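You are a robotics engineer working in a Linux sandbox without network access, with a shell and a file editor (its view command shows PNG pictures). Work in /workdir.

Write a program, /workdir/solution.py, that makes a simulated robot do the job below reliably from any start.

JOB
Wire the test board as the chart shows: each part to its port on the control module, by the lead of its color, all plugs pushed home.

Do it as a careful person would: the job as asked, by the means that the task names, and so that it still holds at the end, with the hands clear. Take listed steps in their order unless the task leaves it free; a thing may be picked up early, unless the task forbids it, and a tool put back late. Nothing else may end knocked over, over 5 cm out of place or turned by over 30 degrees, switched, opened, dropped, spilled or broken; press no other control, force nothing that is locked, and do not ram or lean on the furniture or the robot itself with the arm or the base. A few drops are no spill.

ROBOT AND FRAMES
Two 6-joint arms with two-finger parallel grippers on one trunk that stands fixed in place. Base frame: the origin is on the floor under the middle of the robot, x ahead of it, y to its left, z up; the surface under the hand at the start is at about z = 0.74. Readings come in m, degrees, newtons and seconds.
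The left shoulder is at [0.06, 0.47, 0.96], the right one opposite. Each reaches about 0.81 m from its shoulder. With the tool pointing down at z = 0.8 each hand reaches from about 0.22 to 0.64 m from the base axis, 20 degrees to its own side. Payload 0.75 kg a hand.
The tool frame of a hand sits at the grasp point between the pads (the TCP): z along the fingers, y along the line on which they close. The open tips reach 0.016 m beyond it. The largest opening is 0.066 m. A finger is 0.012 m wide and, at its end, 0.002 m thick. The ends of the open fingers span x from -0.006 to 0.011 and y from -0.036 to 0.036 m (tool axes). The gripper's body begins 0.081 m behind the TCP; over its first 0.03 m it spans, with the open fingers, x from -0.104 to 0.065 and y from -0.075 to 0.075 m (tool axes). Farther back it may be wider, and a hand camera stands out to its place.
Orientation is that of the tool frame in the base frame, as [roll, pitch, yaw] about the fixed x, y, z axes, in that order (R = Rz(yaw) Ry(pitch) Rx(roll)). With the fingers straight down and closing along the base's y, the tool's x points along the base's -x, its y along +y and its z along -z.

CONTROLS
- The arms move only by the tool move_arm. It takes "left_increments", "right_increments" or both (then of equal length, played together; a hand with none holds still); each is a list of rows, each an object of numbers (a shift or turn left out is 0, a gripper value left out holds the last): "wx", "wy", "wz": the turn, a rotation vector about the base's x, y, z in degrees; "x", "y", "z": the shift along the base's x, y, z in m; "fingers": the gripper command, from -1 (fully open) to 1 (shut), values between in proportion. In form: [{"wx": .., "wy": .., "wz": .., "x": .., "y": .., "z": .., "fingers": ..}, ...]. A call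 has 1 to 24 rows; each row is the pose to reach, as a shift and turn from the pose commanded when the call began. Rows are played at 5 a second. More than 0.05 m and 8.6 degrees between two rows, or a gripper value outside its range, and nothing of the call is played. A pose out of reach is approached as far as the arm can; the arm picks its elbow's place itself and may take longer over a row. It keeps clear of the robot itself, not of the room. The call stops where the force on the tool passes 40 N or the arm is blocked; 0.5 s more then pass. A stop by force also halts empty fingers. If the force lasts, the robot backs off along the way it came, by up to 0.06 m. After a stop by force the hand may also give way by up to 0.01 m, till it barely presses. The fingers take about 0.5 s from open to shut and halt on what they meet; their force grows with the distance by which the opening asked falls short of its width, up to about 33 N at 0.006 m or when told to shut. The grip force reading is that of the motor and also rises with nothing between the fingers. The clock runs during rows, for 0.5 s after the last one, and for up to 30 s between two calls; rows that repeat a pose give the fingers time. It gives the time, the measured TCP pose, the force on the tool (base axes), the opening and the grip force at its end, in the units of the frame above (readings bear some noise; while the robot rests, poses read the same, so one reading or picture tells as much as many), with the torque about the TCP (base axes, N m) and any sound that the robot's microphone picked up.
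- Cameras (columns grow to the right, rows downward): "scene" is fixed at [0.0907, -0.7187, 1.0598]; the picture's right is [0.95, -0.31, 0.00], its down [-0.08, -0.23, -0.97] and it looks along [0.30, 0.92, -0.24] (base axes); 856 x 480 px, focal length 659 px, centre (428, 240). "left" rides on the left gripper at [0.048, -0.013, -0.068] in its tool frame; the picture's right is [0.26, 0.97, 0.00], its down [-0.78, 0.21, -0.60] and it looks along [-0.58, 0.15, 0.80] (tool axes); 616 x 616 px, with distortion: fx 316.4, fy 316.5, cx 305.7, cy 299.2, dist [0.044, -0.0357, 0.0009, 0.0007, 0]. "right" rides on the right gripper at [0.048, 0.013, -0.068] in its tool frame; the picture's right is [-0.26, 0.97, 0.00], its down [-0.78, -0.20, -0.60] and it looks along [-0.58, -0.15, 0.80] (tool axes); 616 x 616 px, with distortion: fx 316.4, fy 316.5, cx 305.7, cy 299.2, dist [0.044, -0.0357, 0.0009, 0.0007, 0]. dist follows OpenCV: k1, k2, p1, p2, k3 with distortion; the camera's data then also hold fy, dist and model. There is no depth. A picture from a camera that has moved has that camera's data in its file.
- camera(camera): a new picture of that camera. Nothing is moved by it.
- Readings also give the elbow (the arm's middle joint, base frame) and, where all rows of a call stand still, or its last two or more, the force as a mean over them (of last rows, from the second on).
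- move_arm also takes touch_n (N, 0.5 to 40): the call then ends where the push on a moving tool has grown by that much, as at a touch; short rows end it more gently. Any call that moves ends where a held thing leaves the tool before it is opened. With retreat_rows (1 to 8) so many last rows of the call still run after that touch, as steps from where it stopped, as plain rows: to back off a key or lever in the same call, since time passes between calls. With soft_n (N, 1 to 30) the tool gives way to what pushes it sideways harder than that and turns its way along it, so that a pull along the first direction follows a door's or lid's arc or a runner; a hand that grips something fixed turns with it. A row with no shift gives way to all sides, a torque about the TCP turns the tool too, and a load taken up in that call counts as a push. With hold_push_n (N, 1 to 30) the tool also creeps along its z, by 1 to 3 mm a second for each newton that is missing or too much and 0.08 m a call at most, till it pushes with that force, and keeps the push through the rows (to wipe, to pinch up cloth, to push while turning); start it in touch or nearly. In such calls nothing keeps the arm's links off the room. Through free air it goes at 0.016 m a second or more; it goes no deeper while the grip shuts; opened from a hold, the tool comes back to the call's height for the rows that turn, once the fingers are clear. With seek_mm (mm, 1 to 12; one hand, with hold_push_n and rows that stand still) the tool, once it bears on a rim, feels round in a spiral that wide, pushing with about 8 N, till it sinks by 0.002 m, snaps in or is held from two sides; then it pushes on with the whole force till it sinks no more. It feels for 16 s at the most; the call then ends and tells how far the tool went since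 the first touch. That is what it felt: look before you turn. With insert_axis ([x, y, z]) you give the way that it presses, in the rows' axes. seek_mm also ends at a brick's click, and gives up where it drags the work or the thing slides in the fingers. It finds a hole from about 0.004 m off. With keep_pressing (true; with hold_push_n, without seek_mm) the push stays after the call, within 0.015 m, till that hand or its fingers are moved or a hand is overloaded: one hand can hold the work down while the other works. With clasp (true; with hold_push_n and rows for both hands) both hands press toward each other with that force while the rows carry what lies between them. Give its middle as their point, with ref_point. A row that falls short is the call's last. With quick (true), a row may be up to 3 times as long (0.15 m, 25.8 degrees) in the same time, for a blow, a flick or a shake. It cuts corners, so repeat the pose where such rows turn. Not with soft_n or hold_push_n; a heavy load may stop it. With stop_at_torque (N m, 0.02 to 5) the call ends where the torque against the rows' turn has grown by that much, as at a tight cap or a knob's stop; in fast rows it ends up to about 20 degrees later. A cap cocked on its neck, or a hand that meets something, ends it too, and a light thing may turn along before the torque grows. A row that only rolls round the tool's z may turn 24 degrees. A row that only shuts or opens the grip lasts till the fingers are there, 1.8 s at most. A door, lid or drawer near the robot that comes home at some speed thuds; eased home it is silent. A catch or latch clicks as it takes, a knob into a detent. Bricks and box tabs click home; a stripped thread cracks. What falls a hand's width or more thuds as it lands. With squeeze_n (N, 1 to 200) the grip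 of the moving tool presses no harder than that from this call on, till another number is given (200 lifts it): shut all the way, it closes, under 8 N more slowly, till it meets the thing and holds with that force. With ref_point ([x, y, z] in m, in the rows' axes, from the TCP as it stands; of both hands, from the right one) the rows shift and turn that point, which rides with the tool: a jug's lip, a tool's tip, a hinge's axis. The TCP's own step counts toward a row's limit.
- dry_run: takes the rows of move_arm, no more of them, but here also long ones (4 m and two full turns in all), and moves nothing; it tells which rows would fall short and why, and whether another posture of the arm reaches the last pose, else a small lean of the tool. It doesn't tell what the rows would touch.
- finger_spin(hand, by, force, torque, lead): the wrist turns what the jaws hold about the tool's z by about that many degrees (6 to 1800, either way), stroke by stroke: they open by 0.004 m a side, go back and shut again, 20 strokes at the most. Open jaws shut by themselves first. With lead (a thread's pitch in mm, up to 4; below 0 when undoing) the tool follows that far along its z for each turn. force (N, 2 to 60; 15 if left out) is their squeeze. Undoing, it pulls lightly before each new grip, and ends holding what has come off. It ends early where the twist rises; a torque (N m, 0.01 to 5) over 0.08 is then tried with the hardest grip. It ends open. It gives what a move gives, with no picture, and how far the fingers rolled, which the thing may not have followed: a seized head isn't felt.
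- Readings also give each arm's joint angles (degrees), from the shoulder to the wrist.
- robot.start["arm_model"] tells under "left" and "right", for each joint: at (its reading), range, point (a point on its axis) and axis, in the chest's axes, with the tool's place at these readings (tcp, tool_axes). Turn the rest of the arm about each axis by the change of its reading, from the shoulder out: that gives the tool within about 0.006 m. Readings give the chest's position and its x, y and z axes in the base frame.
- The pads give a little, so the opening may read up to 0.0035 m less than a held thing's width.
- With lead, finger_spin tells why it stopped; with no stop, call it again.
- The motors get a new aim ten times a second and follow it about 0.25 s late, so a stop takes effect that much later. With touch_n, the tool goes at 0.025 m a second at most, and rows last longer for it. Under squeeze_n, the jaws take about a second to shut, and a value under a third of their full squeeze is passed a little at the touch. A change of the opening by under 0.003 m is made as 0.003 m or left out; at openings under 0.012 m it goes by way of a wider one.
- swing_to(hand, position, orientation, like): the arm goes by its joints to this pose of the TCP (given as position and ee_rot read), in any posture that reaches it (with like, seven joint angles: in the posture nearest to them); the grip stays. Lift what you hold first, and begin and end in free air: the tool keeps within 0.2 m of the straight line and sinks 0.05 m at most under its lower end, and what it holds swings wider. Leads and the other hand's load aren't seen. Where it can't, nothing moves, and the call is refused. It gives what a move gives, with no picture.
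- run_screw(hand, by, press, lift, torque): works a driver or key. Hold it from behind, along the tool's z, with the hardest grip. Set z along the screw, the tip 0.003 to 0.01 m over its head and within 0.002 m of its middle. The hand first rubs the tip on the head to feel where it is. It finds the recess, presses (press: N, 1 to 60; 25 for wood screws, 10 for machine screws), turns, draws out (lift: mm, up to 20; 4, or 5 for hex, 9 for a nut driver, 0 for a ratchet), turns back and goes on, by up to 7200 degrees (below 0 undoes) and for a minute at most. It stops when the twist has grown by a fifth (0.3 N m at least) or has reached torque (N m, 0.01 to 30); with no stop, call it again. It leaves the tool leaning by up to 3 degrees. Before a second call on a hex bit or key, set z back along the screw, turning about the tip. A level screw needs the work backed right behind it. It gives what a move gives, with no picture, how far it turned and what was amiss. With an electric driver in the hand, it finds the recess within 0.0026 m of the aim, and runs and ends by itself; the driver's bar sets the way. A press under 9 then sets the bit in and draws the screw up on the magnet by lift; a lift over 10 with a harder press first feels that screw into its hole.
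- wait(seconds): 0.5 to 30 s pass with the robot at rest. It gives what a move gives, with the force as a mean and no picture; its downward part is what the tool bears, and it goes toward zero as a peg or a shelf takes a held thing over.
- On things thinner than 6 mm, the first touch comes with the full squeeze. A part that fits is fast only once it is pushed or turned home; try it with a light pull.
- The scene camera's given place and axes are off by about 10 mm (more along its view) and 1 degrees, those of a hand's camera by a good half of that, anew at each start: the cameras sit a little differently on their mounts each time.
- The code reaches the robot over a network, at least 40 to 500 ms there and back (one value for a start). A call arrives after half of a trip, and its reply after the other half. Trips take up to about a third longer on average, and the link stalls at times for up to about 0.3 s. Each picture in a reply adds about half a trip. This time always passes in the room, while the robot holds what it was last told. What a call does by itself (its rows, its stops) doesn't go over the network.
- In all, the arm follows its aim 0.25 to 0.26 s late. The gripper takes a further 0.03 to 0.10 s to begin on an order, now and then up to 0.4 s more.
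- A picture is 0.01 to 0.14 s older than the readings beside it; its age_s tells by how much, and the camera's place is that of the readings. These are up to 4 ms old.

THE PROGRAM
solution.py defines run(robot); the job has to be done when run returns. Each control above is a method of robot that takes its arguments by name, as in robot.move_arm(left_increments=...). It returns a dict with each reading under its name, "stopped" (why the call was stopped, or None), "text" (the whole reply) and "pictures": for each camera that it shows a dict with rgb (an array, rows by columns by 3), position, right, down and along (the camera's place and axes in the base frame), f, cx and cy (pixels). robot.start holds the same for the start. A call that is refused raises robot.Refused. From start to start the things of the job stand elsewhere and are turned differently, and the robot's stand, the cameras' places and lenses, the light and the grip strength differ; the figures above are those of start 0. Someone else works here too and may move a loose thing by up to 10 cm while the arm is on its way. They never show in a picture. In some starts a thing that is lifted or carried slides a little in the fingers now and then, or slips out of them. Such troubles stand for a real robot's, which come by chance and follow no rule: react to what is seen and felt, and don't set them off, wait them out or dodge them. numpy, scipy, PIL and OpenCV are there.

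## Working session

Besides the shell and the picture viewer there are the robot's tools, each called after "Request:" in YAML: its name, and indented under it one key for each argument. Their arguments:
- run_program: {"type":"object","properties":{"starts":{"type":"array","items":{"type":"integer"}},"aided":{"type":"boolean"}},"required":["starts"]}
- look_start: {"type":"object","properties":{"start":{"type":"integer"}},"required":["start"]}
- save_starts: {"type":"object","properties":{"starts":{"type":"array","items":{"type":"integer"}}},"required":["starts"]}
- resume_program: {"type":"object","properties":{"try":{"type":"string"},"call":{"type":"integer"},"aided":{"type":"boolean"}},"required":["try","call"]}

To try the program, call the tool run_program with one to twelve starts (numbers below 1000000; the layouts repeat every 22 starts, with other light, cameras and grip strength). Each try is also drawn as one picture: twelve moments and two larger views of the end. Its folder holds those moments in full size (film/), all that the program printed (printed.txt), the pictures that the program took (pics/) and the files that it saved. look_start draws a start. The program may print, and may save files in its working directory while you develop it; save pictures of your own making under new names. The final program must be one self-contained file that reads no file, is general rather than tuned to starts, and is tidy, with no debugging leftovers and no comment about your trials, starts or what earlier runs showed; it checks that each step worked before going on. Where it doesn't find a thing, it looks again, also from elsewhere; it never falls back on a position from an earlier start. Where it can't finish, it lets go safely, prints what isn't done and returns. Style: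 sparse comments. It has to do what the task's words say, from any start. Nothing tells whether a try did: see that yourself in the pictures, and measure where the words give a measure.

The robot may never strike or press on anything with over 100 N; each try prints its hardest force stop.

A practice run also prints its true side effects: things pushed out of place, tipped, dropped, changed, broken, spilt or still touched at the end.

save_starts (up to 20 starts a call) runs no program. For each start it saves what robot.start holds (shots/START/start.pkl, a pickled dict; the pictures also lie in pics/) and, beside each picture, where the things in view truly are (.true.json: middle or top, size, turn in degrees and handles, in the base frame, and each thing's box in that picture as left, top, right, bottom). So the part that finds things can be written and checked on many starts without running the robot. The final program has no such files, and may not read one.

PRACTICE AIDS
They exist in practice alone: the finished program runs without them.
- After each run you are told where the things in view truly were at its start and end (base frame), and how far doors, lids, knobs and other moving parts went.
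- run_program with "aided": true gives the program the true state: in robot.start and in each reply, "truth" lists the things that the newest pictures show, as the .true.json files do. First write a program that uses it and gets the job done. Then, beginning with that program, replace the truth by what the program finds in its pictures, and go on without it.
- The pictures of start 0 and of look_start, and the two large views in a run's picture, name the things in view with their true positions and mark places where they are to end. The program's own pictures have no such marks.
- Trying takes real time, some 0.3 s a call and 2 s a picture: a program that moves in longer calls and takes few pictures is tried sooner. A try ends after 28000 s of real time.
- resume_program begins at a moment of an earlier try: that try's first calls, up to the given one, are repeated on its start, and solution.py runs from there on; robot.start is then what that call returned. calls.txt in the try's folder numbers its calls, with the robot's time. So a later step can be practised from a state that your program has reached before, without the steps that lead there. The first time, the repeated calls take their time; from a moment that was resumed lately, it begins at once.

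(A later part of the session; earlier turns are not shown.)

```bash
cd /workdir && cp -r src old/src_028 && cat src/i_errand.py
```

```text
# ---------------------------------------------------------------- one plug on its way to its socket

PLUG_WIDTHS, SIDE_WIDTHS, CABLE_WIDTHS = (0.0158, 0.0177), (0.0135, 0.0158), (-0.001, 0.0075)
AROUND_PLUG, CLOSE_AROUND, LETTING_GO, CAGE = 0.030, 0.0245, 0.027, 0.0205
FINGER_PLACES = {(back, opening, lift): 0.6 * (back is not None) + 1.4 * (opening < AROUND_PLUG) + lift ** 2 / 14
                 for back in (None, 11.5, 21.5) for opening in (AROUND_PLUG, CLOSE_AROUND) for lift in (0, 4)}
PINCHED, CROWDED = 0.0013, 65
AIMS = ((0, 0.3), (0, 1.8), (0, -1.2), (1.5, 0.8), (-1.5, 0.8))
NOSE_TIP = np.array([NOSE[1, 0] * MM, 0, 0])
DOWN = np.array([0, 0, -1.0])
ROLLING = ((0, 0, 0, 40), (0, 35, 0, 40), (0, 70, 0, 40), (62, 53, 68, 35), (95, 20, 72, 25), (135, 0, 72, 25),
           (120, 0, 60, 15), (120, 0, 56, 3))  # yaw, pitch, roll, height


def on_side(plug):
    return abs(plug[2, 1]) > abs(plug[2, 2])


class Errand:
    """`held` is the plug's pose in the tool's frame, while it is in the fingers, and `rest` where it last lay.

    `hint` is where to look for it.
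    """

    def __init__(self, bench, colour, name):
        self.bench, self.survey, self.planner = bench, bench.survey, bench.planner
        self.colour, self.name = colour, name
        self.arm = self.held = self.hint = self.rest = None
        self.failed_grasps, self.failed_places, self.pinched = [], [], []
        self.tugs = self.failures = self.rolled = self.handed = self.doubted_grips = 0
        self.begun = self.askew = False

    @property
    def plug(self):
        return self.arm.tool @ self.held

    @property
    def pad(self):
        return apply(inv(self.held), PAD)

    @property
    def hands(self):
        return [arm for arm, _ in self.planner.ways_in(self.name)]

    # ------------------------------------------------------------ taking up

    def level(self, plug):
        """A lying plug's pose with its flattest side up, and without the slight leans that are only noise."""
        middle = apply(plug, MIDDLE)
        middle[2] = max(middle[2], self.survey.table + 0.004)
        pitch = np.clip(-np.arcsin(plug[2, 0]), -30 * DEG, 30 * DEG)
        roll = np.clip(wrap(4 * np.arctan2(plug[2, 1], plug[2, 2])) / 4, -15 * DEG, 15 * DEG)
        return lying(middle, heading(plug), roll * (abs(roll) > 9 * DEG), pitch * (abs(pitch) > 5 * DEG))

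    def refit(self, plug, radius, good=is_plug):
        """A sighting of the plug near where it was seen; None if it isn't there."""
        view = self.arm.look()
        images = plug_images(view, self.colour)
        fit = plug_near(view, images, slopes(view, images), apply(plug, MIDDLE), self.survey.table,
                        heading(plug) + np.arange(-18, 19, 6) * DEG, radius)
        note("  refit", round(fit.share, 2), is_plug(fit), show(view.T @ fit.T), gap(view.T @ fit.T, plug)[3:] / MM)  #D
        masks = self.bench.leads_in(view, inv(view.T) @ self.survey.board)
        return Sighting(view, fit.T, masks, self.colour) if good(fit) else None

    def finger_place(self, sightings, tilts):
        """The tilt, and where along the plug, how wide open and how high the fingers meet least else."""
        plug, choices = self.level(sightings[-1].plug), []
        for tilt, place in itertools.product(tilts, FINGER_PLACES):
            back, opening, lift = place
            X = needed_space(grasp(tilt, back, lift), opening)
            crowd = crowding(sightings, plug, X) + 3 * int(self.planner.in_plate(apply(plug, X)).sum())
            if self.planner.ease(self.arm, self.arm.tool, plug @ grasp(tilt, back, lift)) < -2:
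                crowd = np.inf
            cost = np.sqrt(crowd) + FINGER_PLACES[place] + 2.5 * self.failed_places.count(place) - 0.5 * tilts[tilt]
            choices.append((cost, crowd, tilt, place))
        note("  place", min(choices, key=lambda choice: choice[0])[1:], max(choices, key=lambda choice: (choice[3] == (None, AROUND_PLUG, 0), tilts[choice[2]]))[1:3])  #D
        return min(choices, key=lambda choice: choice[0])[1:]

    def take_up(self, sighting, tilts):
        """Grip a plug with one of these tilts. Tells whether it did, which it doesn't among other leads."""
        arm = self.arm
        self.bench.use(arm)
        arm.travel(backed(self.level(sighting.plug) @ grasp(max(tilts, key=tilts.get)), 0.05), 0.85, AROUND_PLUG)
        near = self.refit(sighting.plug, 0.012)
        if near is None:
            raise Failed("the plug was not where it had been seen")
        crowd, tilt, place = self.finger_place([sighting, near], tilts)
        if crowd > CROWDED * (1 + self.tugs / 2) / (1 + 2 * self.failures):
            return False
        back, opening, lift = place
        grip = grasp(tilt, back, max(lift, 4 * on_side(near.plug)))
        arm.slide(backed(self.level(near.plug) @ grip, 0.02), 0.012, opening=opening if opening < AROUND_PLUG else None)
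        plug = self.level((self.refit(near.plug, 0.005) or near).plug)
        too_low = apply(plug, corners(BODY) * MM)[:, 2].min() + MM - apply(plug @ grip, FINGER_TIPS)[:, 2].min()
        self.failed_places.append(place)
        self.shut_at(shift(z=max(0, too_low)) @ plug @ grip, (SIDE_WIDTHS[0], PLUG_WIDTHS[1]))
        self.failed_places.pop()
        self.held, self.rest = inv(grip), plug
        return True

    def shut_at(self, target, widths):
        short = self.arm.reach(target)[2]
        if short > 0.007:
            raise Failed("the fingers did not get down")
        if short > 0.003:  # The fingers can't shut while they lean on the table.
            self.arm.press([shift(z=short - 0.0015) @ target], np.zeros((1, 3)))
        self.arm.grip(0)
        note("  grip", self.arm.opening)  #D
        if not widths[0] < self.arm.opening < widths[1]:
            raise Failed("the fingers did not close on the right thing")

    def check_grip(self):
        if self.arm.opening < SIDE_WIDTHS[0]:
            self.held = None
            raise Failed("the plug slipped out")

    def look_at_held(self):
        view = self.arm.look()
        fit = held_plug(view, self.colour, self.arm.mount @ self.held, self.pad)
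        note("  in hand", round(fit.share, 2), [fit.share_of(k) for k in range(2)], untwist(inv(self.held) @ inv(self.arm.mount) @ fit.T) * U)  #D
        held = inv(self.arm.mount) @ fit.T
        plausible = norm(apply(inv(held), PAD) - self.pad) < 0.005 and norm(gap(held, self.held)[:3]) < 10 * DEG
        if fit.share > (0.45 if plausible else 0.6):
            self.held = held
        self.askew = fit.share < (0.65 if self.arm.opening > 0.0173 else 0.45 if plausible else 0.6)
        return view

    def draped(self, view):
        """Whether another lead hangs over the plug in the fingers."""
        T = self.arm.mount @ self.held
        body, whole = (view.hull(apply(T, box * MM)) for box in (corners(BODY), np.r_[corners(BODY), corners(NOSE)]))
        body &= 1 - view.hull(apply(T, corners(NOSE) * MM), 4)
        covered = [np.sum(coloured(view, colour) & (cv2.erode(body if colour == "white" else whole, disc(4)) > 0))
                   for colour in WIRING if colour != self.colour]
        note("  draped", int(max(covered)))  #D
        return max(covered) > 200

    def lift(self):
        """Lift the plug, and draw it out from under a lead that comes up with it."""
        for _ in range(3):
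            self.arm.slide(shift(z=0.04) @ self.arm.tool, 0.015)
            self.check_grip()
            if not self.draped(self.look_at_held()):
                return
            drawn = pose(p=-0.045 * self.plug[:3, 0] * [1, 1, 0] + 0.035 * DOWN) @ self.arm.tool
            if self.planner.ease(self.arm, drawn) < 0:
                return
            self.arm.slide(drawn, 0.012)

    # ------------------------------------------------------------ drawing a plug into the open by its cable

    def pinch(self, grip, opening):
        """Shut on a cable. If it arches above the pads, try higher up, and at last just close the fingers under it."""
        for height in (0, 0.008, 0.016):
            self.shut_at(backed(grip, height), CABLE_WIDTHS)
            if self.arm.opening > PINCHED:
                return
            self.arm.grip(opening)
        self.shut_at(grip, CABLE_WIDTHS)

    def tug(self, sighting):
        table, anchor = self.survey.table, self.bench.anchor(self.colour)
        cable = [row for row in sighting.cable(table) if anchor is None or norm(row[1:3] - anchor[:2]) > 0.07]
        untried = [row for row in cable if all(norm(row[1:3] - place) > 0.02 for place in self.pinched[-3:])]
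        room = self.bench.room(self.colour)
        plan = self.planner.tug(sighting.plug, untried, anchor, room) or self.planner.tug(sighting.plug, cable, anchor, room)
        self.tugs += 1
        if plan is None:
            raise Failed("the cable can't be reached")
        self.arm, grip, opening, angle, pull = plan
        note(" tug", self.colour, show(sighting.plug), self.arm.side, (apply(grip, FINGER_END) / MM).round(), "yaw", round(heading(grip @ tilted(0)) / DEG), "tilt", round(np.arccos(-grip[2, 2]) / DEG), "opening", round(opening, 3), pull / MM)  #D
        self.pinched.append(apply(grip, FINGER_END)[:2])
        self.bench.use(self.arm)
        self.arm.travel(backed(grip, 0.04), 0.85, opening)
        view = self.arm.look()
        plan = cv2.GaussianBlur(Map.of(view, np.float32(coloured(view, self.colour)), table + 0.003), (0, 0), 1.5)
        along, across = np.array([np.cos(angle), np.sin(angle), 0]), np.array([-np.sin(angle), np.cos(angle), 0])
        offsets = np.arange(-14, 15) * MM
        score = sum(plan[tuple(Map.cell(apply(grip, FINGER_END) + s * MM * along + np.outer(offsets, across)).T)]
                    for s in range(-8, 9, 4))
        note("  cable", round(score.max(), 1), offsets[score.argmax()] / MM)  #D
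        if score.max() < 1.5:
            raise Failed("the cable was not where it had been seen")
        grip = pose(p=offsets[score.argmax()] * across) @ grip
        self.arm.slide(backed(grip, 0.02), 0.01)
        self.pinch(grip, opening)
        arc = ((0.05, 0.012), (0.3, 0.028), (0.9, 0.028), (1, 0.006))
        self.arm.glide([pose(p=s * pull - height * DOWN) @ grip for s, height in arc], 0.012, touch_n=25)
        note("  pulled", self.arm.opening)  #D
        self.hint = (sighting.middle + pull)[:2]
        self.let_go()

    # ------------------------------------------------------------ laying down

    def carry(self, plug):
        stopped = self.arm.travel(plug @ inv(self.held), self.survey.table + 0.085, step=0.022)
        self.hint = self.arm.tool[:2, 3]
        self.check_grip()
        if stopped:
            raise Failed("the lead or the hand caught on something")

    def spot(self, turns, worth=lambda spot: 0, plug=None):
        def total(spot):
            T = spot @ inv(self.held)
            winds_up = abs(inverse(self.arm.side, T)[5] - self.arm.joints[5]) > 240 * DEG
            return 3 * min(self.planner.ease_above(self.arm, T) - 3, 0) - 60 * winds_up + worth(spot)

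        plug = self.plug if plug is None else plug
        spot = self.planner.spot(plug, self.bench.anchor(self.colour), self.bench.room(self.colour), turns, total)
        if spot is None:
            raise Failed("there was no place to lay the plug down")
        note("  spot", show(spot), round(total(spot), 1))  #D
        return spot

    def let_go(self, opening=LETTING_GO):
        self.arm.relax()
        self.arm.grip(max(opening, self.arm.opening))
        self.arm.slide(backed(self.arm.tool, 0.05), 0.02)
        self.held = None

    def lay_down(self, spot):
        self.carry(shift(z=0.012) @ spot)
        self.arm.reach(spot @ inv(self.held))
        self.let_go()

    def roll_over(self, bend):
        """A plug that lies on its side springs back from a mere twist, but stays flat once its cable is bent flatwise."""
        def path(spot, way):
            poses = []
            for yaw, pitch, roll, height in ROLLING:
                turned = turn("z", way * yaw * DEG) @ turn("y", pitch * DEG) @ turn("x", way * roll * DEG)
                T = shift(z=height * MM) @ spot @ about(MIDDLE, turned) @ inv(self.held)
                lowest = apply(T, HAND_POINTS)[:, 2].min() - self.survey.table
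                poses.append(shift(z=max(0, min(10, height - 1) * MM - lowest)) @ T)
            return poses

        def worth(spot, way):
            poses, to_board = path(spot, way), inv(self.survey.board)
            from_sockets = -max(apply(to_board @ T, HAND_POINTS)[:, 0].max() for T in poses[-2:]) / MM - 40
            from_trunk = min(backed(T, HAND)[0, 3] for T in poses) / MM - 205
            ease = min(self.planner.ease(self.arm, *poses), from_sockets / 3, from_trunk / 3)
            outward = max(0, abs((to_board @ spot)[1, 3] - 0.03) - 0.24)
            kinked = np.cos(heading(spot) - heading(straight)) < 0.7
            return (3 * min(ease - 1, 0) - 60 * norm((spot - straight)[:2, 3]) - 200 * outward - 7 * kinked
                    - 10 * (way == shunned) + 1.5 * (np.cos(heading(spot) + way * 120 * DEG) - 1))

        shunned = np.sign(bend) if abs(bend) > 25 * DEG else self.rolled
        straight = self.plug @ about(MIDDLE, turn("z", -bend))
        spot = self.spot(range(-60, 61, 30), lambda spot: max(worth(spot, 1), worth(spot, -1)), straight)
        self.rolled = max((1, -1), key=lambda way: worth(spot, way))
        if worth(spot, self.rolled) < -32:
            raise Failed("there was no room to roll the plug over")
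        poses = path(spot, self.rolled)
        note("  roll", 2, self.rolled, "bend", round(bend / DEG), round(worth(spot, self.rolled), 1), "anchored", self.bench.anchor(self.colour) is not None)  #D
        self.carry(poses[0] @ self.held)
        if not self.arm.glide(poses[1:-1], 0.02):
            self.arm.reach(poses[-1])
        self.let_go(0.022)

    def hand_over(self):
        """Lay the plug where the hand that serves its socket gets at it."""
        ways = self.planner.ways_in(self.name)
        taker = max(ways, key=ways.get)[0]
        tilts = sorted(tilt for each, tilt in ways if each is taker)

        def ease(spot, tilt):
            return min(0, min(self.planner.ease_above(taker, spot @ about(MIDDLE, turn("z", a * DEG)) @ grasp(tilt))
                              for a in (-25, 25)) - 6)

        def worth(spot):
            return 2 * self.handed * max(ease(spot, 0), ease(spot, 20)) + max(-5, ease(spot, tilts[0]))

        self.handed += 1
        self.lay_down(self.spot((-20, 0, 20) if self.handed == 1 else (-40, -20, 0, 20, 40), worth))

    def regrip(self):
        """Set the plug down between barely open fingers, and grip it as its socket needs. Tells whether it did.

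        Its cable is first bent a little too far, so that the plug doesn't spring away.
        """
        ways = self.planner.ways_in(self.name)
        grip = grasp(max((way for way in ways if way[0] is self.arm), key=ways.get)[1])
        halfway = moved(grip, gap(inv(self.held), grip) / 2)
        spot = self.spot(-heading(self.plug) / DEG * np.array([0, 0.25, 0.5, 0.75, 1]), lambda spot: 3 * min(
            self.planner.ease_above(self.arm, spot @ inv(self.held), spot @ halfway, spot @ grip) - 3, 0))
        x, y, _ = apply(spot, MIDDLE) - apply(self.rest, TRAIL)
        beyond = np.clip(1.5 * wrap(heading(spot) - np.arctan2(y, x)), -28 * DEG, 28 * DEG)
        bent = [shift(z=0.012) @ spot @ about(MIDDLE, turn("z", share * beyond)) for share in (1, 0.5, 0)]
        note("  retilt", round(np.arctan2(self.held[2, 0], -self.held[2, 2]) / DEG), round(np.arccos(-grip[2, 2]) / DEG), round(beyond / DEG), [self.planner.ease(self.arm, plug @ inv(self.held), spot @ inv(self.held)) > 0 for plug in bent].count(False))  #D
        self.carry(max(bent, key=lambda plug: self.planner.ease(self.arm, plug @ inv(self.held), spot @ inv(self.held)) > 0))
        self.arm.reach(spot @ inv(self.held))
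        self.arm.grip(CAGE)
        self.held = None
        self.arm.slide(shift(z=0.002) @ spot @ grip, 0.004)
        seen = self.refit(spot, 0.012, lambda fit: fit.share > 0.7 and fit.count > 20)
        plugs = [self.level(seen.plug), lying(seen.middle, heading(spot))] if seen else []
        plugs = [plug for plug in plugs if self.planner.ease(self.arm, plug @ grip) > -1]
        if not plugs:
            self.let_go()
            return False
        self.shut_at(plugs[0] @ grip, PLUG_WIDTHS)
        self.held, self.rest = inv(grip), plugs[0]
        self.lift()
        return True

    # ------------------------------------------------------------ plugging in

    def ready(self, enough=1.0):
        """Whether the plug is held by its middle, and at a tilt with which the arm reaches its socket."""
        x, _, z = self.pad / MM
        ease = self.planner.ease(self.arm, self.survey.socket(self.name) @ inv(self.held))
        note("  pad", self.pad / MM, "ease", round(ease, 1))  #D
        return -24.5 < x < -8 and -5 < z < 6 and ease > min(enough, max(self.planner.ways_in(self.name).values()) - 1.3)

    def at_socket(self, socket, depth, y=0.0, z=0.0):
        """The plug with its nose so many millimetres into the socket and off its middle."""
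        skew = self.planner.skew(self.arm, socket, self.held)
        return socket @ shift(depth * MM, y * MM, z * MM) @ skew @ pose(p=-NOSE_TIP)

    def locate(self, socket=None):
        """The plug in the fingers and its socket, both from one picture. An unseen socket stays where it was."""
        view = self.look_at_held()
        outline = np.r_[corners(BODY), corners(NOSE), corners([[-50, -4, -4], [-28, 4, 4]])] * MM
        view.blocked |= view.hull(apply(self.arm.mount @ self.held, outline), 3)
        fit = self.bench.fit_board(self.arm, view)
        if fit and socket is None:
            self.survey.add(self.arm, view, fit)
        if fit and (socket is None or fit.count > 100 or fit.share_of(list(SOCKETS).index(self.name))[0] >= 10):
            socket = view.T @ fit.T @ shift(y=SOCKETS[self.name] * MM)
        note("  board", fit and (fit.count, round(fit.share, 2), fit.share_of(list(SOCKETS).index(self.name))), "plug", socket is None or untwist(inv(socket) @ self.plug) * U)  #D
        return socket

    def approach(self):
        """Carry the plug before its socket, and give the socket's pose as it is seen from there."""
        for depth, height in ((-26, 0), (-18, 0), (-60, 20)):
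            self.carry(self.at_socket(self.survey.socket(self.name), depth, z=height))
            socket = self.locate()
            if socket is not None:
                return socket
        raise Failed("the socket was not seen")

    def depth(self, socket):
        return apply(inv(socket) @ self.plug, NOSE_TIP)[0] / MM

    def press(self, socket, places, forces):
        self.arm.press([self.at_socket(socket, *place) @ inv(self.held) for place in places],
                       np.outer(np.broadcast_to(forces, len(places)), socket[:3, 0]))
        note("   press", np.max(forces), apply(inv(socket) @ self.plug, NOSE_TIP) / MM, untwist(inv(socket) @ self.plug)[:3] / DEG, self.arm.reply[self.arm.side + "_ft_force"], round(self.arm.read[1] / DEG, 1))  #D

    def stir(self, socket, depth, radius, force, steps=12):
        """Push along the socket while the nose goes round a small circle."""
        angles = np.linspace(0, 2 * np.pi, steps + 1)
        places = [(depth, radius * np.cos(a), radius * np.sin(a)) for a in angles] + [(depth,)]
        self.press(socket, places, np.minimum(force, 6 + 4 * np.arange(len(places))))

    def enter(self, socket):
        """Feel the nose into the slot."""
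        self.press(socket, [(-2,), (-1,), (0,), (1,), (2,), (2,), (2,)], [0, 0, 0, 0, 1, 3, 5])
        for radius in (1.3, 2.6):
            if self.depth(socket) < 4:
                self.stir(socket, 2.5, radius, 6)
            if self.depth(socket) > 1.8:
                self.stir(socket, self.depth(socket) + 2.5, 0.8, 11, 6)
            if self.arm.snapped or self.depth(socket) > 4.8:
                return True
        return False

    def push_home(self, socket):
        """Push harder and harder until the plug snaps in, and then on to the bottom."""
        for force in (16, 22, 26, 28, 31):
            if not self.arm.snapped:
                self.stir(socket, min(10.5, self.depth(socket) + 3), 0.6, force, 6)
        if self.arm.snapped:
            self.stir(socket, 10.5, 0.3, 18, 5)
        return self.arm.snapped

    def insert(self):
        """Tells whether the held plug snapped home. Where its nose misses the slot, it aims a little elsewhere."""
        socket = self.approach()
        for depth in (-17, -10):
            if not self.ready(0):
                return False
            self.arm.slide(self.at_socket(socket, depth) @ inv(self.held), 0.004)
            socket = self.locate(socket)
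        for y, z in AIMS:
            aim = socket @ shift(0, y * MM, z * MM)
            self.arm.slide(self.at_socket(aim, -4) @ inv(self.held), 0.004)
            self.arm.snapped = False
            entered = self.enter(aim)
            if entered and self.push_home(aim):
                return True
            self.arm.relax()
            self.arm.slide(pose(p=-(self.depth(aim) + 12) * MM * aim[:3, 0]) @ self.arm.tool, 0.005)
            self.check_grip()
            socket = self.locate(socket)
            if entered:
                raise Failed("the plug did not go home")
        return False

    def inspect(self):
        """Look at a plug that was put in, and push it again unless it is seen to be home. Tells whether it was."""
        ways = self.planner.ways_in(self.name)
        self.arm, tilt = max(ways, key=ways.get)
        self.bench.use(self.arm)
        self.arm.travel(backed(self.survey.socket(self.name) @ grasp(tilt), 0.05), HIGH, AROUND_PLUG)
        view, board = self.bench.see(self.arm)
        out = self.bench.stands_out(view, board, self.name)
        if out is not None and out < (1.3 if any(arm.popped for arm in self.survey.arms) else 2.6):
            return True
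        socket = view.T @ board @ shift(y=SOCKETS[self.name] * MM)
        plug = socket @ shift(-(out or 0) * MM)
        self.arm.slide(backed(plug @ grasp(tilt), 0.022), 0.01)
        self.arm.snapped = False
        try:
            self.shut_at(plug @ grasp(tilt), (SIDE_WIDTHS[0], 0.025))
            self.held = inv(self.arm.tool) @ plug
            self.push_home(socket)
        except Failed as why:
            note("FAILED", self.colour, self.name, "inspection", why)  #D
            if self.arm.opening < SIDE_WIDTHS[0]:
                del self.bench.seated[self.name]
        self.let_go()
        return False

    # ------------------------------------------------------------ the steps in their order

    def choose(self, plug):
        """The best arm for a plug and the worth of its good tilts, shunning those that have failed."""
        options = {(arm, tilt): worth - sum(12 * np.exp(-abs(tilt - failed) / 15)
                                            for other, failed in self.failed_grasps if other is arm)
                   for (arm, tilt), worth in self.planner.grasps(self.level(plug), self.name, on_side(plug)).items()}
        if not options:
            return None, {}
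        best = max(options, key=options.get)
        return best[0], {tilt: worth for (arm, tilt), worth in options.items() if arm is best[0] and worth > options[best] - 4}

    def bring(self, sighting):
        """Take the held plug into its socket, or to where it can be taken up better. Tells whether it is home."""
        if self.arm.opening < PLUG_WIDTHS[0]:
            self.roll_over(sighting.bend(self.survey.table))
            return False
        self.lift()
        for _ in range(4 if self.arm in self.hands else 0):
            self.doubted_grips += self.askew
            if self.askew and self.doubted_grips % 3:
                break
            if not self.ready():
                if not self.regrip():
                    return False
            elif self.insert():
                self.let_go()
                return True
        self.hand_over()
        return False

    def recover(self):
        """Let go of what is in the fingers, on the table."""
        if self.held is not None:
            try:
                self.lay_down(shift(z=0.006) @ self.spot((0,)))
            except Failed:
                self.let_go()
        elif self.arm is not None:
            self.let_go()

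    def step(self, sighting, seen=True):
        """One go at a loose plug, or at its cable if the plug isn't seen. Tells whether it is home."""
        self.hint, self.begun = sighting.middle[:2], True
        self.arm, tilts = self.choose(sighting.plug) if seen else (None, {})
        note(" take", self.colour, show(sighting.plug), self.arm and self.arm.side, tilts and max(tilts, key=tilts.get), "for", self.name)  #D
        try:
            if tilts and self.failures < 2 and self.take_up(sighting, tilts):
                return self.bring(sighting)
            self.failures, tilts = 0, {}
            self.tug(sighting)
        except Failed as why:
            note("FAILED", self.colour, self.name, why)  #D
            if tilts:
                self.failures += 1
                self.failed_grasps.append((self.arm, max(tilts, key=tilts.get)))
            self.recover()
        return False
```

```bash
cd /workdir && cat src/j_job.py src/h_bench.py src/g_plan.py
```

```text
# ---------------------------------------------------------------- the job

def expected_place(bench, colour, name):
    """Where the loose plug for a socket was last seen, drawn after the lead's other end if that is home."""
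    side = np.sign(2 * SOCKETS[name] - sum(map(SOCKETS.get, WIRING[colour])))
    place = max(bench.last_seen[colour], key=lambda place: side * place[1], default=None)
    anchor = bench.anchor(colour)
    if place is None or anchor is None:
        return place
    return anchor[:2] + (place - anchor[:2]) * min(1, 0.345 / norm(place - anchor[:2]))


def find_end(bench, errand):
    """A sighting of the loose plug for a socket, well in view: of two, the one on the socket's side."""
    colour = errand.colour
    side = np.sign(SOCKETS[errand.name] - SOCKETS[WIRING[colour][1]])
    found = bench.scan({colour: 1}, errand.hint, errand.hands)[colour]
    if len(found) == 1 and side * np.sin(heading(found[0].plug)) < 0 and not errand.begun and bench.anchor(colour) is None:
        found = bench.scan({colour: 2}, errand.hint, errand.hands)[colour] or found
    if not found:
        return None
    if not errand.begun:
        best = max(found, key=lambda sighting: side * sighting.middle[1])
    else:
        best = min(found, key=lambda sighting: norm(sighting.middle[:2] - errand.hint))
    if best.shows(apply(best.plug, corners([[-75, -28, 0], [15, 28, 0]]) * MM))[1].any():
        again = bench.look_at(best.middle[:2], [colour], errand.hands).get(colour, [])
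        best = next((sighting for sighting in again if norm(sighting.middle - best.middle) < 0.03), best)
    return best


def attend(bench, errand):
    """Go at one plug until it is home."""
    if not errand.begun:
        errand.hint = expected_place(bench, errand.colour, errand.name)
    unseen = 0
    for _ in range(10):
        if errand.name in bench.seated or unseen == 3 or bench.out_of_time:
            return
        checkpoint(bench)  #D
        seen = find_end(bench, errand)
        sighting = seen or bench.loose_end(errand.colour, errand.hands)
        unseen += seen is None
        if sighting is None:
            return
        if errand.step(sighting, seen is not None):
            bench.seated[errand.name] = errand.colour
            note("SEATED", errand.colour, errand.name, round(errand.arm.reply["t"]))  #D


def work(bench):
    """Wire the leads until a round of inspection finds all plugs home.

    Each goes into its part first, so that it is pulled and not pushed over the table.
    """
    errands = {name: Errand(bench, colour, name) for colour, names in WIRING.items() for name in names}
    doubts = dict.fromkeys(SOCKETS, 0)
    for _ in range(5):
        for errand in errands.values():
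            attend(bench, errand)
        checkpoint(bench)  #D
        doubted = [name for name in SOCKETS if name in bench.seated and doubts[name] < 2 and not errands[name].inspect()]
        note("DOUBTED", doubted)  #D
        for name in doubted:
            doubts[name] = doubts[name] + 1 if name in bench.seated else 0
        if not doubted and (len(bench.seated) == len(SOCKETS) or bench.out_of_time):
            return


def run(robot):
    bench = Bench(robot)
    try:
        bench.calibrate()
        bench.last_seen = {colour: [sighting.middle[:2] for sighting in found]
                           for colour, found in bench.scan(dict.fromkeys(WIRING, 2)).items()}
        work(bench)
    except (Failed, robot.Refused) as why:
        print("Stopped:", why)
    for arm in bench.arms.values():
        with contextlib.suppress(Failed):
            bench.park(arm)
    missing = [f"{colour} to {name}" for colour, names in WIRING.items() for name in names if name not in bench.seated]
    print("Not done: " + ", ".join(missing) if missing else "All ten plugs are home.")

# ---------------------------------------------------------------- looking over the bench

WIRING = {"green": ("wash motor", "port 2"), "blue": ("inlet valve", "port 1"), "white": ("sensor", "port 4"),
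          "red": ("heater", "port 3"), "yellow": ("door switch", "port 5")}
PARKED = {"left": stance(0.33, 0.45, 1.0, 0, 0), "right": stance(0.33, -0.42, 1.0, 0, 0)}
BOARD_VIEWS = {"left": [(0.42, 0.14, 0.90, 0, 45), (0.40, 0.05, 0.87, 45, 10), (0.38, 0.28, 0.88, -40, 20),
                        (0.38, 0.22, 0.92, 0, 35), (0.44, 0.10, 0.93, 0, 30)],
               "right": [(0.42, -0.02, 0.90, 0, 45), (0.38, -0.10, 0.87, -40, 15), (0.36, -0.05, 0.87, 60, 30),
                         (0.38, -0.10, 0.92, 0, 35), (0.44, -0.06, 0.93, 0, 30)]}
LOOKOUTS = [(-0.17, 0.20), (-0.17, -0.20), (-0.25, -0.24), (-0.25, 0.16), (-0.11, 0.24), (-0.11, -0.2), (-0.11, 0.02),
            (-0.25, -0.04), (-0.22, 0.34), (-0.11, 0.38)]
BOARD_SPACE = [[-2, -900, -38], [900, 900, 40]]
LABEL_SPACE = [[PLATE_FRONT - 1, PLATE_ENDS[0], -38], [0, PLATE_ENDS[1], -26]]
TABLE_SPACE = [[-300, -330, -39], [0, 520, -38]]
HIGH = 0.87
PATIENCE = 4000


class Bench:
    def __init__(self, robot):
        self.arms = {side: Arm(robot, side) for side in ("left", "right")}
        self.survey = Survey(list(self.arms.values()))
        self.planner = Planner(self.survey)
        self.start_views = {side: View(robot.start["pictures"][side]) for side in self.arms}
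        self.parked, self.seated = set(), {}
        self.last_seen = {colour: [] for colour in WIRING}
        self.clutter = {colour: np.zeros(Map.SIZE, bool) for colour in WIRING}

    @property
    def out_of_time(self):
        return max(arm.reply["t"] for arm in self.arms.values()) > PATIENCE

    def park(self, arm):
        for _ in range(3):
            if arm.side not in self.parked and not arm.travel(PARKED[arm.side], HIGH, FULL_OPENING):
                self.parked.add(arm.side)

    def use(self, arm):
        for other in self.arms.values():
            if other is not arm:
                self.park(other)
        self.parked.discard(arm.side)

    def find_fingers(self, arm):
        """Learn how the hand's camera sits, from the picture that shows the fingers best."""
        fits = [find_mount(self.start_views[arm.side], arm.nominal, arm.opening)]
        for place in BOARD_VIEWS[arm.side]:
            if fits[-1].share > 0.92:
                break
            arm.travel(stance(*place), HIGH, FULL_OPENING)
            view = arm.look()
            view.blocked[:] = 0
            fits.append(find_mount(view, arm.nominal, arm.opening))
        arm.mount = max(fits, key=lambda fit: fit.share).T
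        note("mount", arm.side, [round(fit.share, 2) for fit in fits], untwist(inv(arm.nominal) @ arm.mount) * U)  #D

    def calibrate(self):
        for side, arm in self.arms.items():
            self.use(arm)
            self.find_fingers(arm)
            good = 0
            for place in BOARD_VIEWS[side] * 2:
                arm.travel(stance(*place), HIGH, FULL_OPENING)
                view = arm.look()
                fit = self.survey.fit_board(arm, view, radius=24) if good else search_board(view, arm.mount[:3, 3])
                if fit and self.survey.add(arm, view, fit):
                    gains = None if good else white_gains(view, fit)
                    arm.gains = arm.gains if gains is None else gains
                    good += 1
                if good == 3:
                    break
            if not good:
                raise Failed("the board was not found")
            arm.travel(stance(0.44, 0.15 if side == "left" else -0.15, 0.86, 0, 15), HIGH)
            arm.feel_dead_band()
        note("board", self.survey.state[12:] * [1e3, 1e3, 1e3, 57.3], self.survey.state[:12] / DEG)  #D

    def fit_board(self, arm, view):
        """The board's fit, with the leads in front of it left out."""
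        view = copy.copy(view)
        leads = np.any([coloured(view, colour) for colour in ("red", "green", "blue")], 0)
        view.blocked = view.blocked | cv2.dilate(leads.astype(np.uint8), disc(3))
        fit = self.survey.fit_board(arm, view, self.seated)
        if fit is None or fit.share < 0.78:
            wider = self.survey.fit_board(arm, view, self.seated, 28)
            if wider and (fit is None or merit(wider) > 1.2 * merit(fit)):
                return wider
        return fit

    def see(self, arm):
        """A picture, and the board's pose in its camera's frame."""
        view = arm.look()
        fit = self.fit_board(arm, view)
        return view, fit.T if fit and self.survey.add(arm, view, fit) else inv(view.T) @ self.survey.board

    def leads_in(self, view, board):
        """Masks of the leads in a picture, by colour, without the board and the plugs that stick in it."""
        def region(*boxes):
            mask = behind(inv(board)[:3, 3], far, np.array(boxes) * MM, 0).reshape(pixels.shape[:2])
            return cv2.resize(np.uint8(mask), view.blocked.shape[::-1], interpolation=cv2.INTER_NEAREST) > 0

        pixels = np.dstack(np.meshgrid(*(np.arange(1.5, size, 4) for size in view.size)))
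        far = apply(inv(board), view.rays(pixels))
        free = ~region(BOARD_SPACE, *(BODY + [[-2, SOCKETS[name] - 2, -2], [2, SOCKETS[name] + 2, 2]] for name in self.seated))
        wood = region(TABLE_SPACE) & ~region(LABEL_SPACE)
        return {colour: coloured(view, colour) & free & (wood | (colour != "white")) for colour in WIRING}

    def watch(self, place, hands):
        """A picture of a place on the table and the masks of the leads in it; None if no camera gets there."""
        def cost(arm):
            return (lookouts[arm][1] + 12 * (arm.side in self.parked) + 12 * (arm not in hands)
                    + 80 * abs(place[1] - SHOULDER[arm.side][1]))

        lookouts = {arm: self.planner.lookout(arm, place) for arm in self.arms.values()}
        arm = min(lookouts, key=cost)
        if lookouts[arm][0] is None:
            return None, None
        self.use(arm)
        arm.travel(lookouts[arm][0], HIGH, FULL_OPENING)
        view, board = self.see(arm)
        table, masks = self.survey.table, self.leads_in(view, board)
        visible = Map.of(view, (view.blocked == 0).astype(np.uint8), table) > 0
        for colour, mask in masks.items():
            self.clutter[colour][visible] = Map.of(view, mask.astype(np.uint8), table + 0.005)[visible] > 0
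        note(" look", arm.side, (np.array(place) / MM).round(), lookouts[arm][1])  #D
        return view, masks

    def look_at(self, place, colours, hands):
        """Sightings of the loose plugs of these colours around a place, by colour."""
        view, masks = self.watch(place, hands)
        if view is None:
            return {}
        found = {colour: [Sighting(view, fit.T, masks, colour)
                          for fit in find_plugs(view, colour, self.survey.table, masks[colour])
                          if norm((apply(view.T @ fit.T, MIDDLE) - view.T[:3, 3])[:2]) < 0.25] for colour in colours}
        note("   sees", {c: [show(s.plug) for s in p] for c, p in found.items() if p})  #D
        return found

    def far_end(self, colour):
        """The pose of a plug at the end of what shows of an anchored cable; None if too little shows."""
        anchor, cells = self.anchor(colour), np.argwhere(self.clutter[colour])
        if anchor is None or not len(cells):
            return None
        places = np.c_[Map.place(cells), np.full(len(cells), self.survey.table + 0.005)]
        pieces = cv2.connectedComponents(cv2.dilate(np.uint8(self.clutter[colour]), disc(10)))[1][tuple(cells.T)]
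        X, (low, high) = apply(inv(self.survey.board), places)[:, :2] / MM, np.array(TABLE_SPACE)[:, :2]
        places = places[(pieces == np.bincount(pieces).argmax()) & np.all((low < X) & (X < high), 1)]
        if len(places) < 200:
            return None
        end = places[np.linalg.norm(places - anchor, axis=1).argmax()]
        x, y, _ = end - places[np.linalg.norm(places - end, axis=1) < 0.04].mean(0)
        return flat(*end, np.arctan2(y, x)) @ shift(-BOOT_END * MM)

    def loose_end(self, colour, hands):
        """For a plug that is hidden or hangs over the table's edge: a sighting found by following its cable."""
        plug, sighting = self.far_end(colour), None
        for _ in range(3):
            view, masks = (None, None) if plug is None else self.watch(apply(plug, [-0.08, 0, 0])[:2], hands)
            if view is None:
                break
            sighting, plug = Sighting(view, inv(view.T) @ plug, masks, colour), self.far_end(colour)
            note("  loose end", show(sighting.plug))  #D
            if plug is not None and norm((plug - sighting.plug)[:3, 3]) < 0.03:
                break
        return sighting

    def scan(self, wanted, hint=None, hands=()):
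        """Look at one place after another until so many loose plugs of each colour are found."""
        places = [apply(self.survey.board, [x, y, 0])[:2] for x, y in LOOKOUTS]
        if hint is not None:
            places = [hint] + sorted(places, key=lambda place: norm((place - hint) * [1.5, 1]))
        found = {colour: [] for colour in wanted}
        for place in places:
            missing = [colour for colour in wanted if len(found[colour]) < wanted[colour]]
            if not missing:
                break
            for colour, sightings in self.look_at(place, missing, hands).items():
                for new in sightings:
                    if all(norm((new.middle - old.middle)[:2]) > 0.025 for old in found[colour]):
                        found[colour].append(new)
        return found

    def room(self, colour):
        """Distance to the nearest other lead, in mm, over the map."""
        others = np.any([mask for other, mask in self.clutter.items() if other != colour], 0)
        return cv2.distanceTransform((~others).astype(np.uint8), cv2.DIST_L2, 3)

    def anchor(self, colour):
        """Where a lead's cable leaves the plug that is home; None if neither is."""
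        ends = [apply(self.survey.socket(name), [BOOT_END * MM, 0, 0]) for name in WIRING[colour] if name in self.seated]
        return ends[0] if ends else None

    def stands_out(self, view, board, name):
        """How far the plug stands out of this socket, in mm; None if it isn't seen there."""
        socket = board @ shift(y=SOCKETS[name] * MM)
        plug = seated_plug(view, self.seated[name], socket)
        note("  check", name, plug and (round(plug.share, 2), plug.count, untwist(inv(socket) @ plug.T) * U))  #D
        return -(inv(socket) @ plug.T)[0, 3] / MM if plug else None

# ---------------------------------------------------------------- which hand can do what

PAD, FINGER_END = np.array([3.7, 0, 11.5]) * MM, np.array([4.8, 0, 16]) * MM
FINGER_TIPS = np.array([[x, y, 16] for x in (-0.3, 10) for y in (-17, 17)]) * MM
HAND_POINTS = np.array([[x, s * y, z] for s in (1, -1) for x, y, z in (
    (-8, 28, -8), (14, 28, -8), (-22, 45, -46), (22, 45, -46), (-28, 75, -81), (28, 75, -81),
    (-104, 30, -81), (66, 34, -57))]) * MM
HAND_SPHERES = np.array([[x, s * y, z, radius] for s in (1, -1) for x, y, z, radius in (
    (4, 11, 10, 37), (-15, 58, -91, 45), (12, 63, -90, 40), (86, 7, -102, 0), (-111, 23, -171, 0), (0, 0, -205, 12))]) * MM
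TRAIL = np.array([-0.14, 0, 0])  # About here, behind a plug that is moved, its cable stays put.
TRUNK_FRONT = 0.154
OBSTACLES = np.r_[BOARD_BODIES, np.array([[[27, PLATE_ENDS[0], -38], [120, PLATE_ENDS[1], 30]],
                                          [[125, -500, -38], [400, 500, 300]],
                                          [[-35, 430, -38], [120, 700, 95]]]) * MM]
SOCKET_TILTS = range(10, 41, 5)
TABLE_TILTS = range(-20, 41, 5)


def grasp(tilt, back=None, lift=0):
    """The tool in a plug's frame. A strongly tilted hand is for far sockets and grips farther back."""
    back = np.interp(tilt, (25, 40), (15.5, 18.5)) if back is None else back
    return shift(-back * MM, 0, (0.5 + lift) * MM) @ tilted(tilt * DEG) @ pose(p=-PAD)


def backed(T, distance):
    return T @ shift(z=-distance)


def finger_space(opening, height):
    """Points in and between the ends of the open fingers."""
    half = opening / MM / 2 + 2.5
    return np.array([[x, y, 16 - up] for up in np.arange(0, height, 2.5) for y in np.linspace(-half, half, 15)
                     for x in np.arange(-0.3 - 0.35 * up, 11 + 0.2 * up, 2.5)]) * MM


def needed_space(grip, opening):
    """Points (plug's frame) that must be free: between the open fingers, and over the plug ahead of them."""
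    ahead = np.mgrid[apply(grip, PAD)[0] / MM:11:2.5, -5:6:2.5, 10:40:2.5].reshape(3, -1).T
    X = np.r_[apply(grip, finger_space(opening, 42)) / MM, ahead]
    return X[(np.abs(X[:, 1]) > BODY[1, 1] + 1) | (X[:, 2] > BODY[1, 2] + 1)] * MM


def around_cable(slant):
    return (0.016 + 0.010 * abs(np.sin(slant * DEG))) / np.cos(slant * DEG)


class Planner:
    def __init__(self, survey):
        self.survey = survey

    def clearance(self, T):
        """Millimetres between the hand at this pose and what stands on the bench."""
        X = apply(inv(self.survey.board) @ T, HAND_POINTS)
        outside = np.maximum(OBSTACLES[:, :1] - X, X - OBSTACLES[:, 1:]).max(2)
        return float(min(outside.min(), X[:, 2].min() + SOCKET_HEIGHT) / MM)

    def in_plate(self, X):
        """Which of these points lie in the plate that the sockets stand on."""
        x, y, z = apply(inv(self.survey.board), X).T / MM
        return (x > PLATE_FRONT) & (PLATE_ENDS[0] < y) & (y < PLATE_ENDS[1]) & (z < PLATE_TOP)

    def ease(self, arm, *poses):
        """How comfortably the arm goes through these poses, close to each other; below 0 it doesn't."""
        ease, rolls = 8.0, []
        for T in poses:
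            q = inverse(arm.side, T)
            from_shoulder = norm((T[:3, 3] - SHOULDER[arm.side])[:2]) - 0.2
            spheres = apply(forward(arm.side, q - arm.offsets), HAND_SPHERES[:, :3])
            from_trunk = np.min(spheres[:, 0] - HAND_SPHERES[:, 3]) - TRUNK_FRONT
            ease = min(ease, arm.margin(q), self.clearance(T), from_shoulder / MM, from_trunk / MM)
            rolls.append(q[5])
        return ease - 40 * bool(np.any(np.abs(np.diff(rolls)) > np.pi))

    def ease_above(self, arm, *poses):
        return self.ease(arm, backed(poses[0], 0.05), *poses, *(backed(T, 0.05) for T in poses[1:][-1:]))

    def ways_in(self, name):
        """The arms and tilts that serve a socket, with how well they do."""
        socket = self.survey.socket(name)
        ways = {(arm, tilt): min(self.ease(arm, socket @ shift(x, 0, z) @ grasp(tilt))
                                 for x, z in ((0, 0), (-0.035, 0.035)))
                for arm in self.survey.arms for tilt in SOCKET_TILTS}
        enough = min(4.0, max(ways.values()) - 0.8)
        return {way: ease - 0.05 * abs(way[1] - 22) for way, ease in ways.items() if ease >= enough}

    def skew(self, arm, socket, held):
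        """The slight turn of the plug that keeps the shoulder short of its stop at a far socket."""
        for angle in np.arange(0, 3.6, 0.5) * DEG * (-1 if arm.side == "left" else 1):
            q = inverse(arm.side, socket @ shift(-3 * MM) @ turn("z", angle) @ inv(held))
            if q[1] - arm.offsets[1] < HIGHEST[1] - 1 * DEG:
                break
        return turn("z", angle)

    def grasps(self, plug, name, sideways):
        """The arms and tilts with which a plug can be taken up, and what each is worth."""
        ways = self.ways_in(name)
        inserting = {arm for arm, _ in ways}
        options = {}
        for arm, tilt in itertools.product(self.survey.arms, TABLE_TILTS):
            ease = self.ease_above(arm, plug @ grasp(tilt))
            if ease > 1:
                worth = 30 + ways[arm, tilt] if (arm, tilt) in ways else 18 * (arm in inserting) - 0.1 * abs(tilt - 20)
                options[arm, tilt] = (-0.3 * abs(tilt - 15) if sideways else worth) + min(ease, 5)
        return options

    def lookout(self, arm, place):
        """The steepest pose from which the hand's camera has a place on the table in plain view."""
        for tilt, yaw in itertools.product((-10, 0, 10, 20, 30), (0, 20, -20)):
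            T = backed(stance(place[0] - 0.02, place[1], self.survey.table, yaw, tilt), 0.23)
            if self.ease(arm, T) > 2:
                return T, tilt
        return None, np.inf

    def cable_grip(self, plug, place, angle, pull):
        """The cost, arm, pose and opening for taking a plug's cable where it runs at this angle."""
        options = []
        for arm, flip, slant, tilt in itertools.product(self.survey.arms, (0, 180), range(-60, 61, 15), (0, -12, 12, -24, -33)):
            yaw, opening = wrap(angle + (flip + slant) * DEG), around_cable(slant)
            T = flat(*place, yaw) @ tilted(tilt * DEG) @ pose(p=-FINGER_END)
            raised = self.in_plate(apply(T, FINGER_TIPS * [1, (opening + 0.012) / 0.034, 1])).any()
            options.append(((slant / 20) ** 2 + abs(tilt) / 8 + abs(yaw) + 25 * raised, arm,
                            shift(z=raised * (SOCKET_HEIGHT + PLATE_TOP * MM)) @ T, opening))
        for cost, arm, T, opening in sorted(options, key=lambda option: option[0]):
            if self.ease_above(arm, T, pose(p=pull) @ T) > 1:
                X = apply(inv(plug) @ T, finger_space(opening + 0.008, 22)) / MM
                if not np.any(np.all((X > BODY[0] - [9, 4, 9]) & (X < BODY[1] + [14, 4, 4]), 1)):
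                    return cost, arm, T, opening
        return np.inf, None, None, None

    def tug(self, plug, cable, anchor, room):
        """How to pull a cable, given as rows of length, x, y and angle, so that its plug comes to lie free."""
        def free(places, enough):
            return np.minimum(room[tuple(Map.cell(places).T)], enough)

        middle, to_board = apply(plug, MIDDLE), inv(self.survey.board)
        angles, lengths = (grid.ravel() for grid in np.meshgrid(np.arange(0, 360, 20) * DEG, (0.04, 0.06, 0.08, 0.11)))
        pulls = np.c_[np.cos(angles), np.sin(angles), 0 * angles] * lengths[:, None]
        choices = []
        for length, x, y, angle in cable:
            place = np.array([x, y, self.survey.table])
            ends = place + pulls
            taut = np.minimum(1, norm(middle - place) / np.linalg.norm(middle - ends, axis=1, keepdims=True))
            trailing = ends + (middle - ends) * taut
            lands = trailing + np.exp(-(length / 0.06) ** 2) * (middle + pulls - trailing)
            x, y, _ = apply(to_board, lands).T
            astray = np.max([0.285 - lands[:, 0], 0.25 - ends[:, 0], x + 0.075, np.abs(y - 0.02) - 0.3, 0 * x], 0)
            if anchor is not None:
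                reach = max(norm(place - anchor), 0.31 - length)
                astray += 3 * np.maximum(np.linalg.norm(ends - anchor, axis=1) - reach, 0)
            crossing = np.mean([free(start + s * (end - start), 10) for start, end in ((place, ends), (middle, lands))
                                for s in (0.25, 0.5, 0.75, 1)], 0)
            worth = (free(lands, 36) + 5 * free(place, 16) + 2 * crossing - 800 * astray - 50 * lengths - 60 * length
                     - 40 * np.maximum(-np.cos(angles - angle) - 0.2, 0))
            choices.append((worth.max(), place, angle, pulls[worth.argmax()]))
        best, best_worth = None, -np.inf
        for worth, place, angle, pull in sorted(choices, key=lambda choice: -choice[0]):
            if worth < best_worth:
                break
            cost, *grip = self.cable_grip(plug, place, angle, pull)
            if worth - cost > best_worth:
                best, best_worth = (*grip, angle, pull), worth - cost
        return best

    def spot(self, plug, anchor, room, turns, worth):
        """A free place on the table near a plug, within its lead's reach of the anchor, by `worth`."""
        middle, board, trail = apply(plug, MIDDLE), self.survey.board, apply(plug, TRAIL)
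        farthest = 1.0 if anchor is None else max(0.3, norm((middle - anchor)[:2]) - 0.01)
        spots = []
        for x, y, change in itertools.product(np.arange(-0.26, -0.079, 0.015), np.arange(-0.29, 0.33, 0.015), turns):
            place = apply(board, [x, y, 0.008 - SOCKET_HEIGHT])
            way = norm((place - middle)[:2])
            if place[0] < 0.275 or way > 0.3 or (anchor is not None and norm((place - anchor)[:2]) > farthest):
                continue
            spot = lying(place, heading(plug) + change * DEG)
            free = room[tuple(Map.cell(apply(spot, [[0.005, 0, 0], [-0.014, 0, 0], [-0.035, 0, 0]])).T)].min()
            x, y, _ = apply(inv(spot), trail)
            kink = 2 * np.arctan2(abs(y), -x) + 100 * max(0, 0.11 - np.hypot(x, y))
            spots.append((0.5 * min(free, 28) + min(free, 14) - 40 * way - kink, spot))
        best, best_worth = None, -np.inf
        for value, spot in sorted(spots, key=lambda s: -s[0]):
            if value < best_worth:
                break
            value += worth(spot)
            if value > best_worth:
                best, best_worth = spot, value
        return best
```

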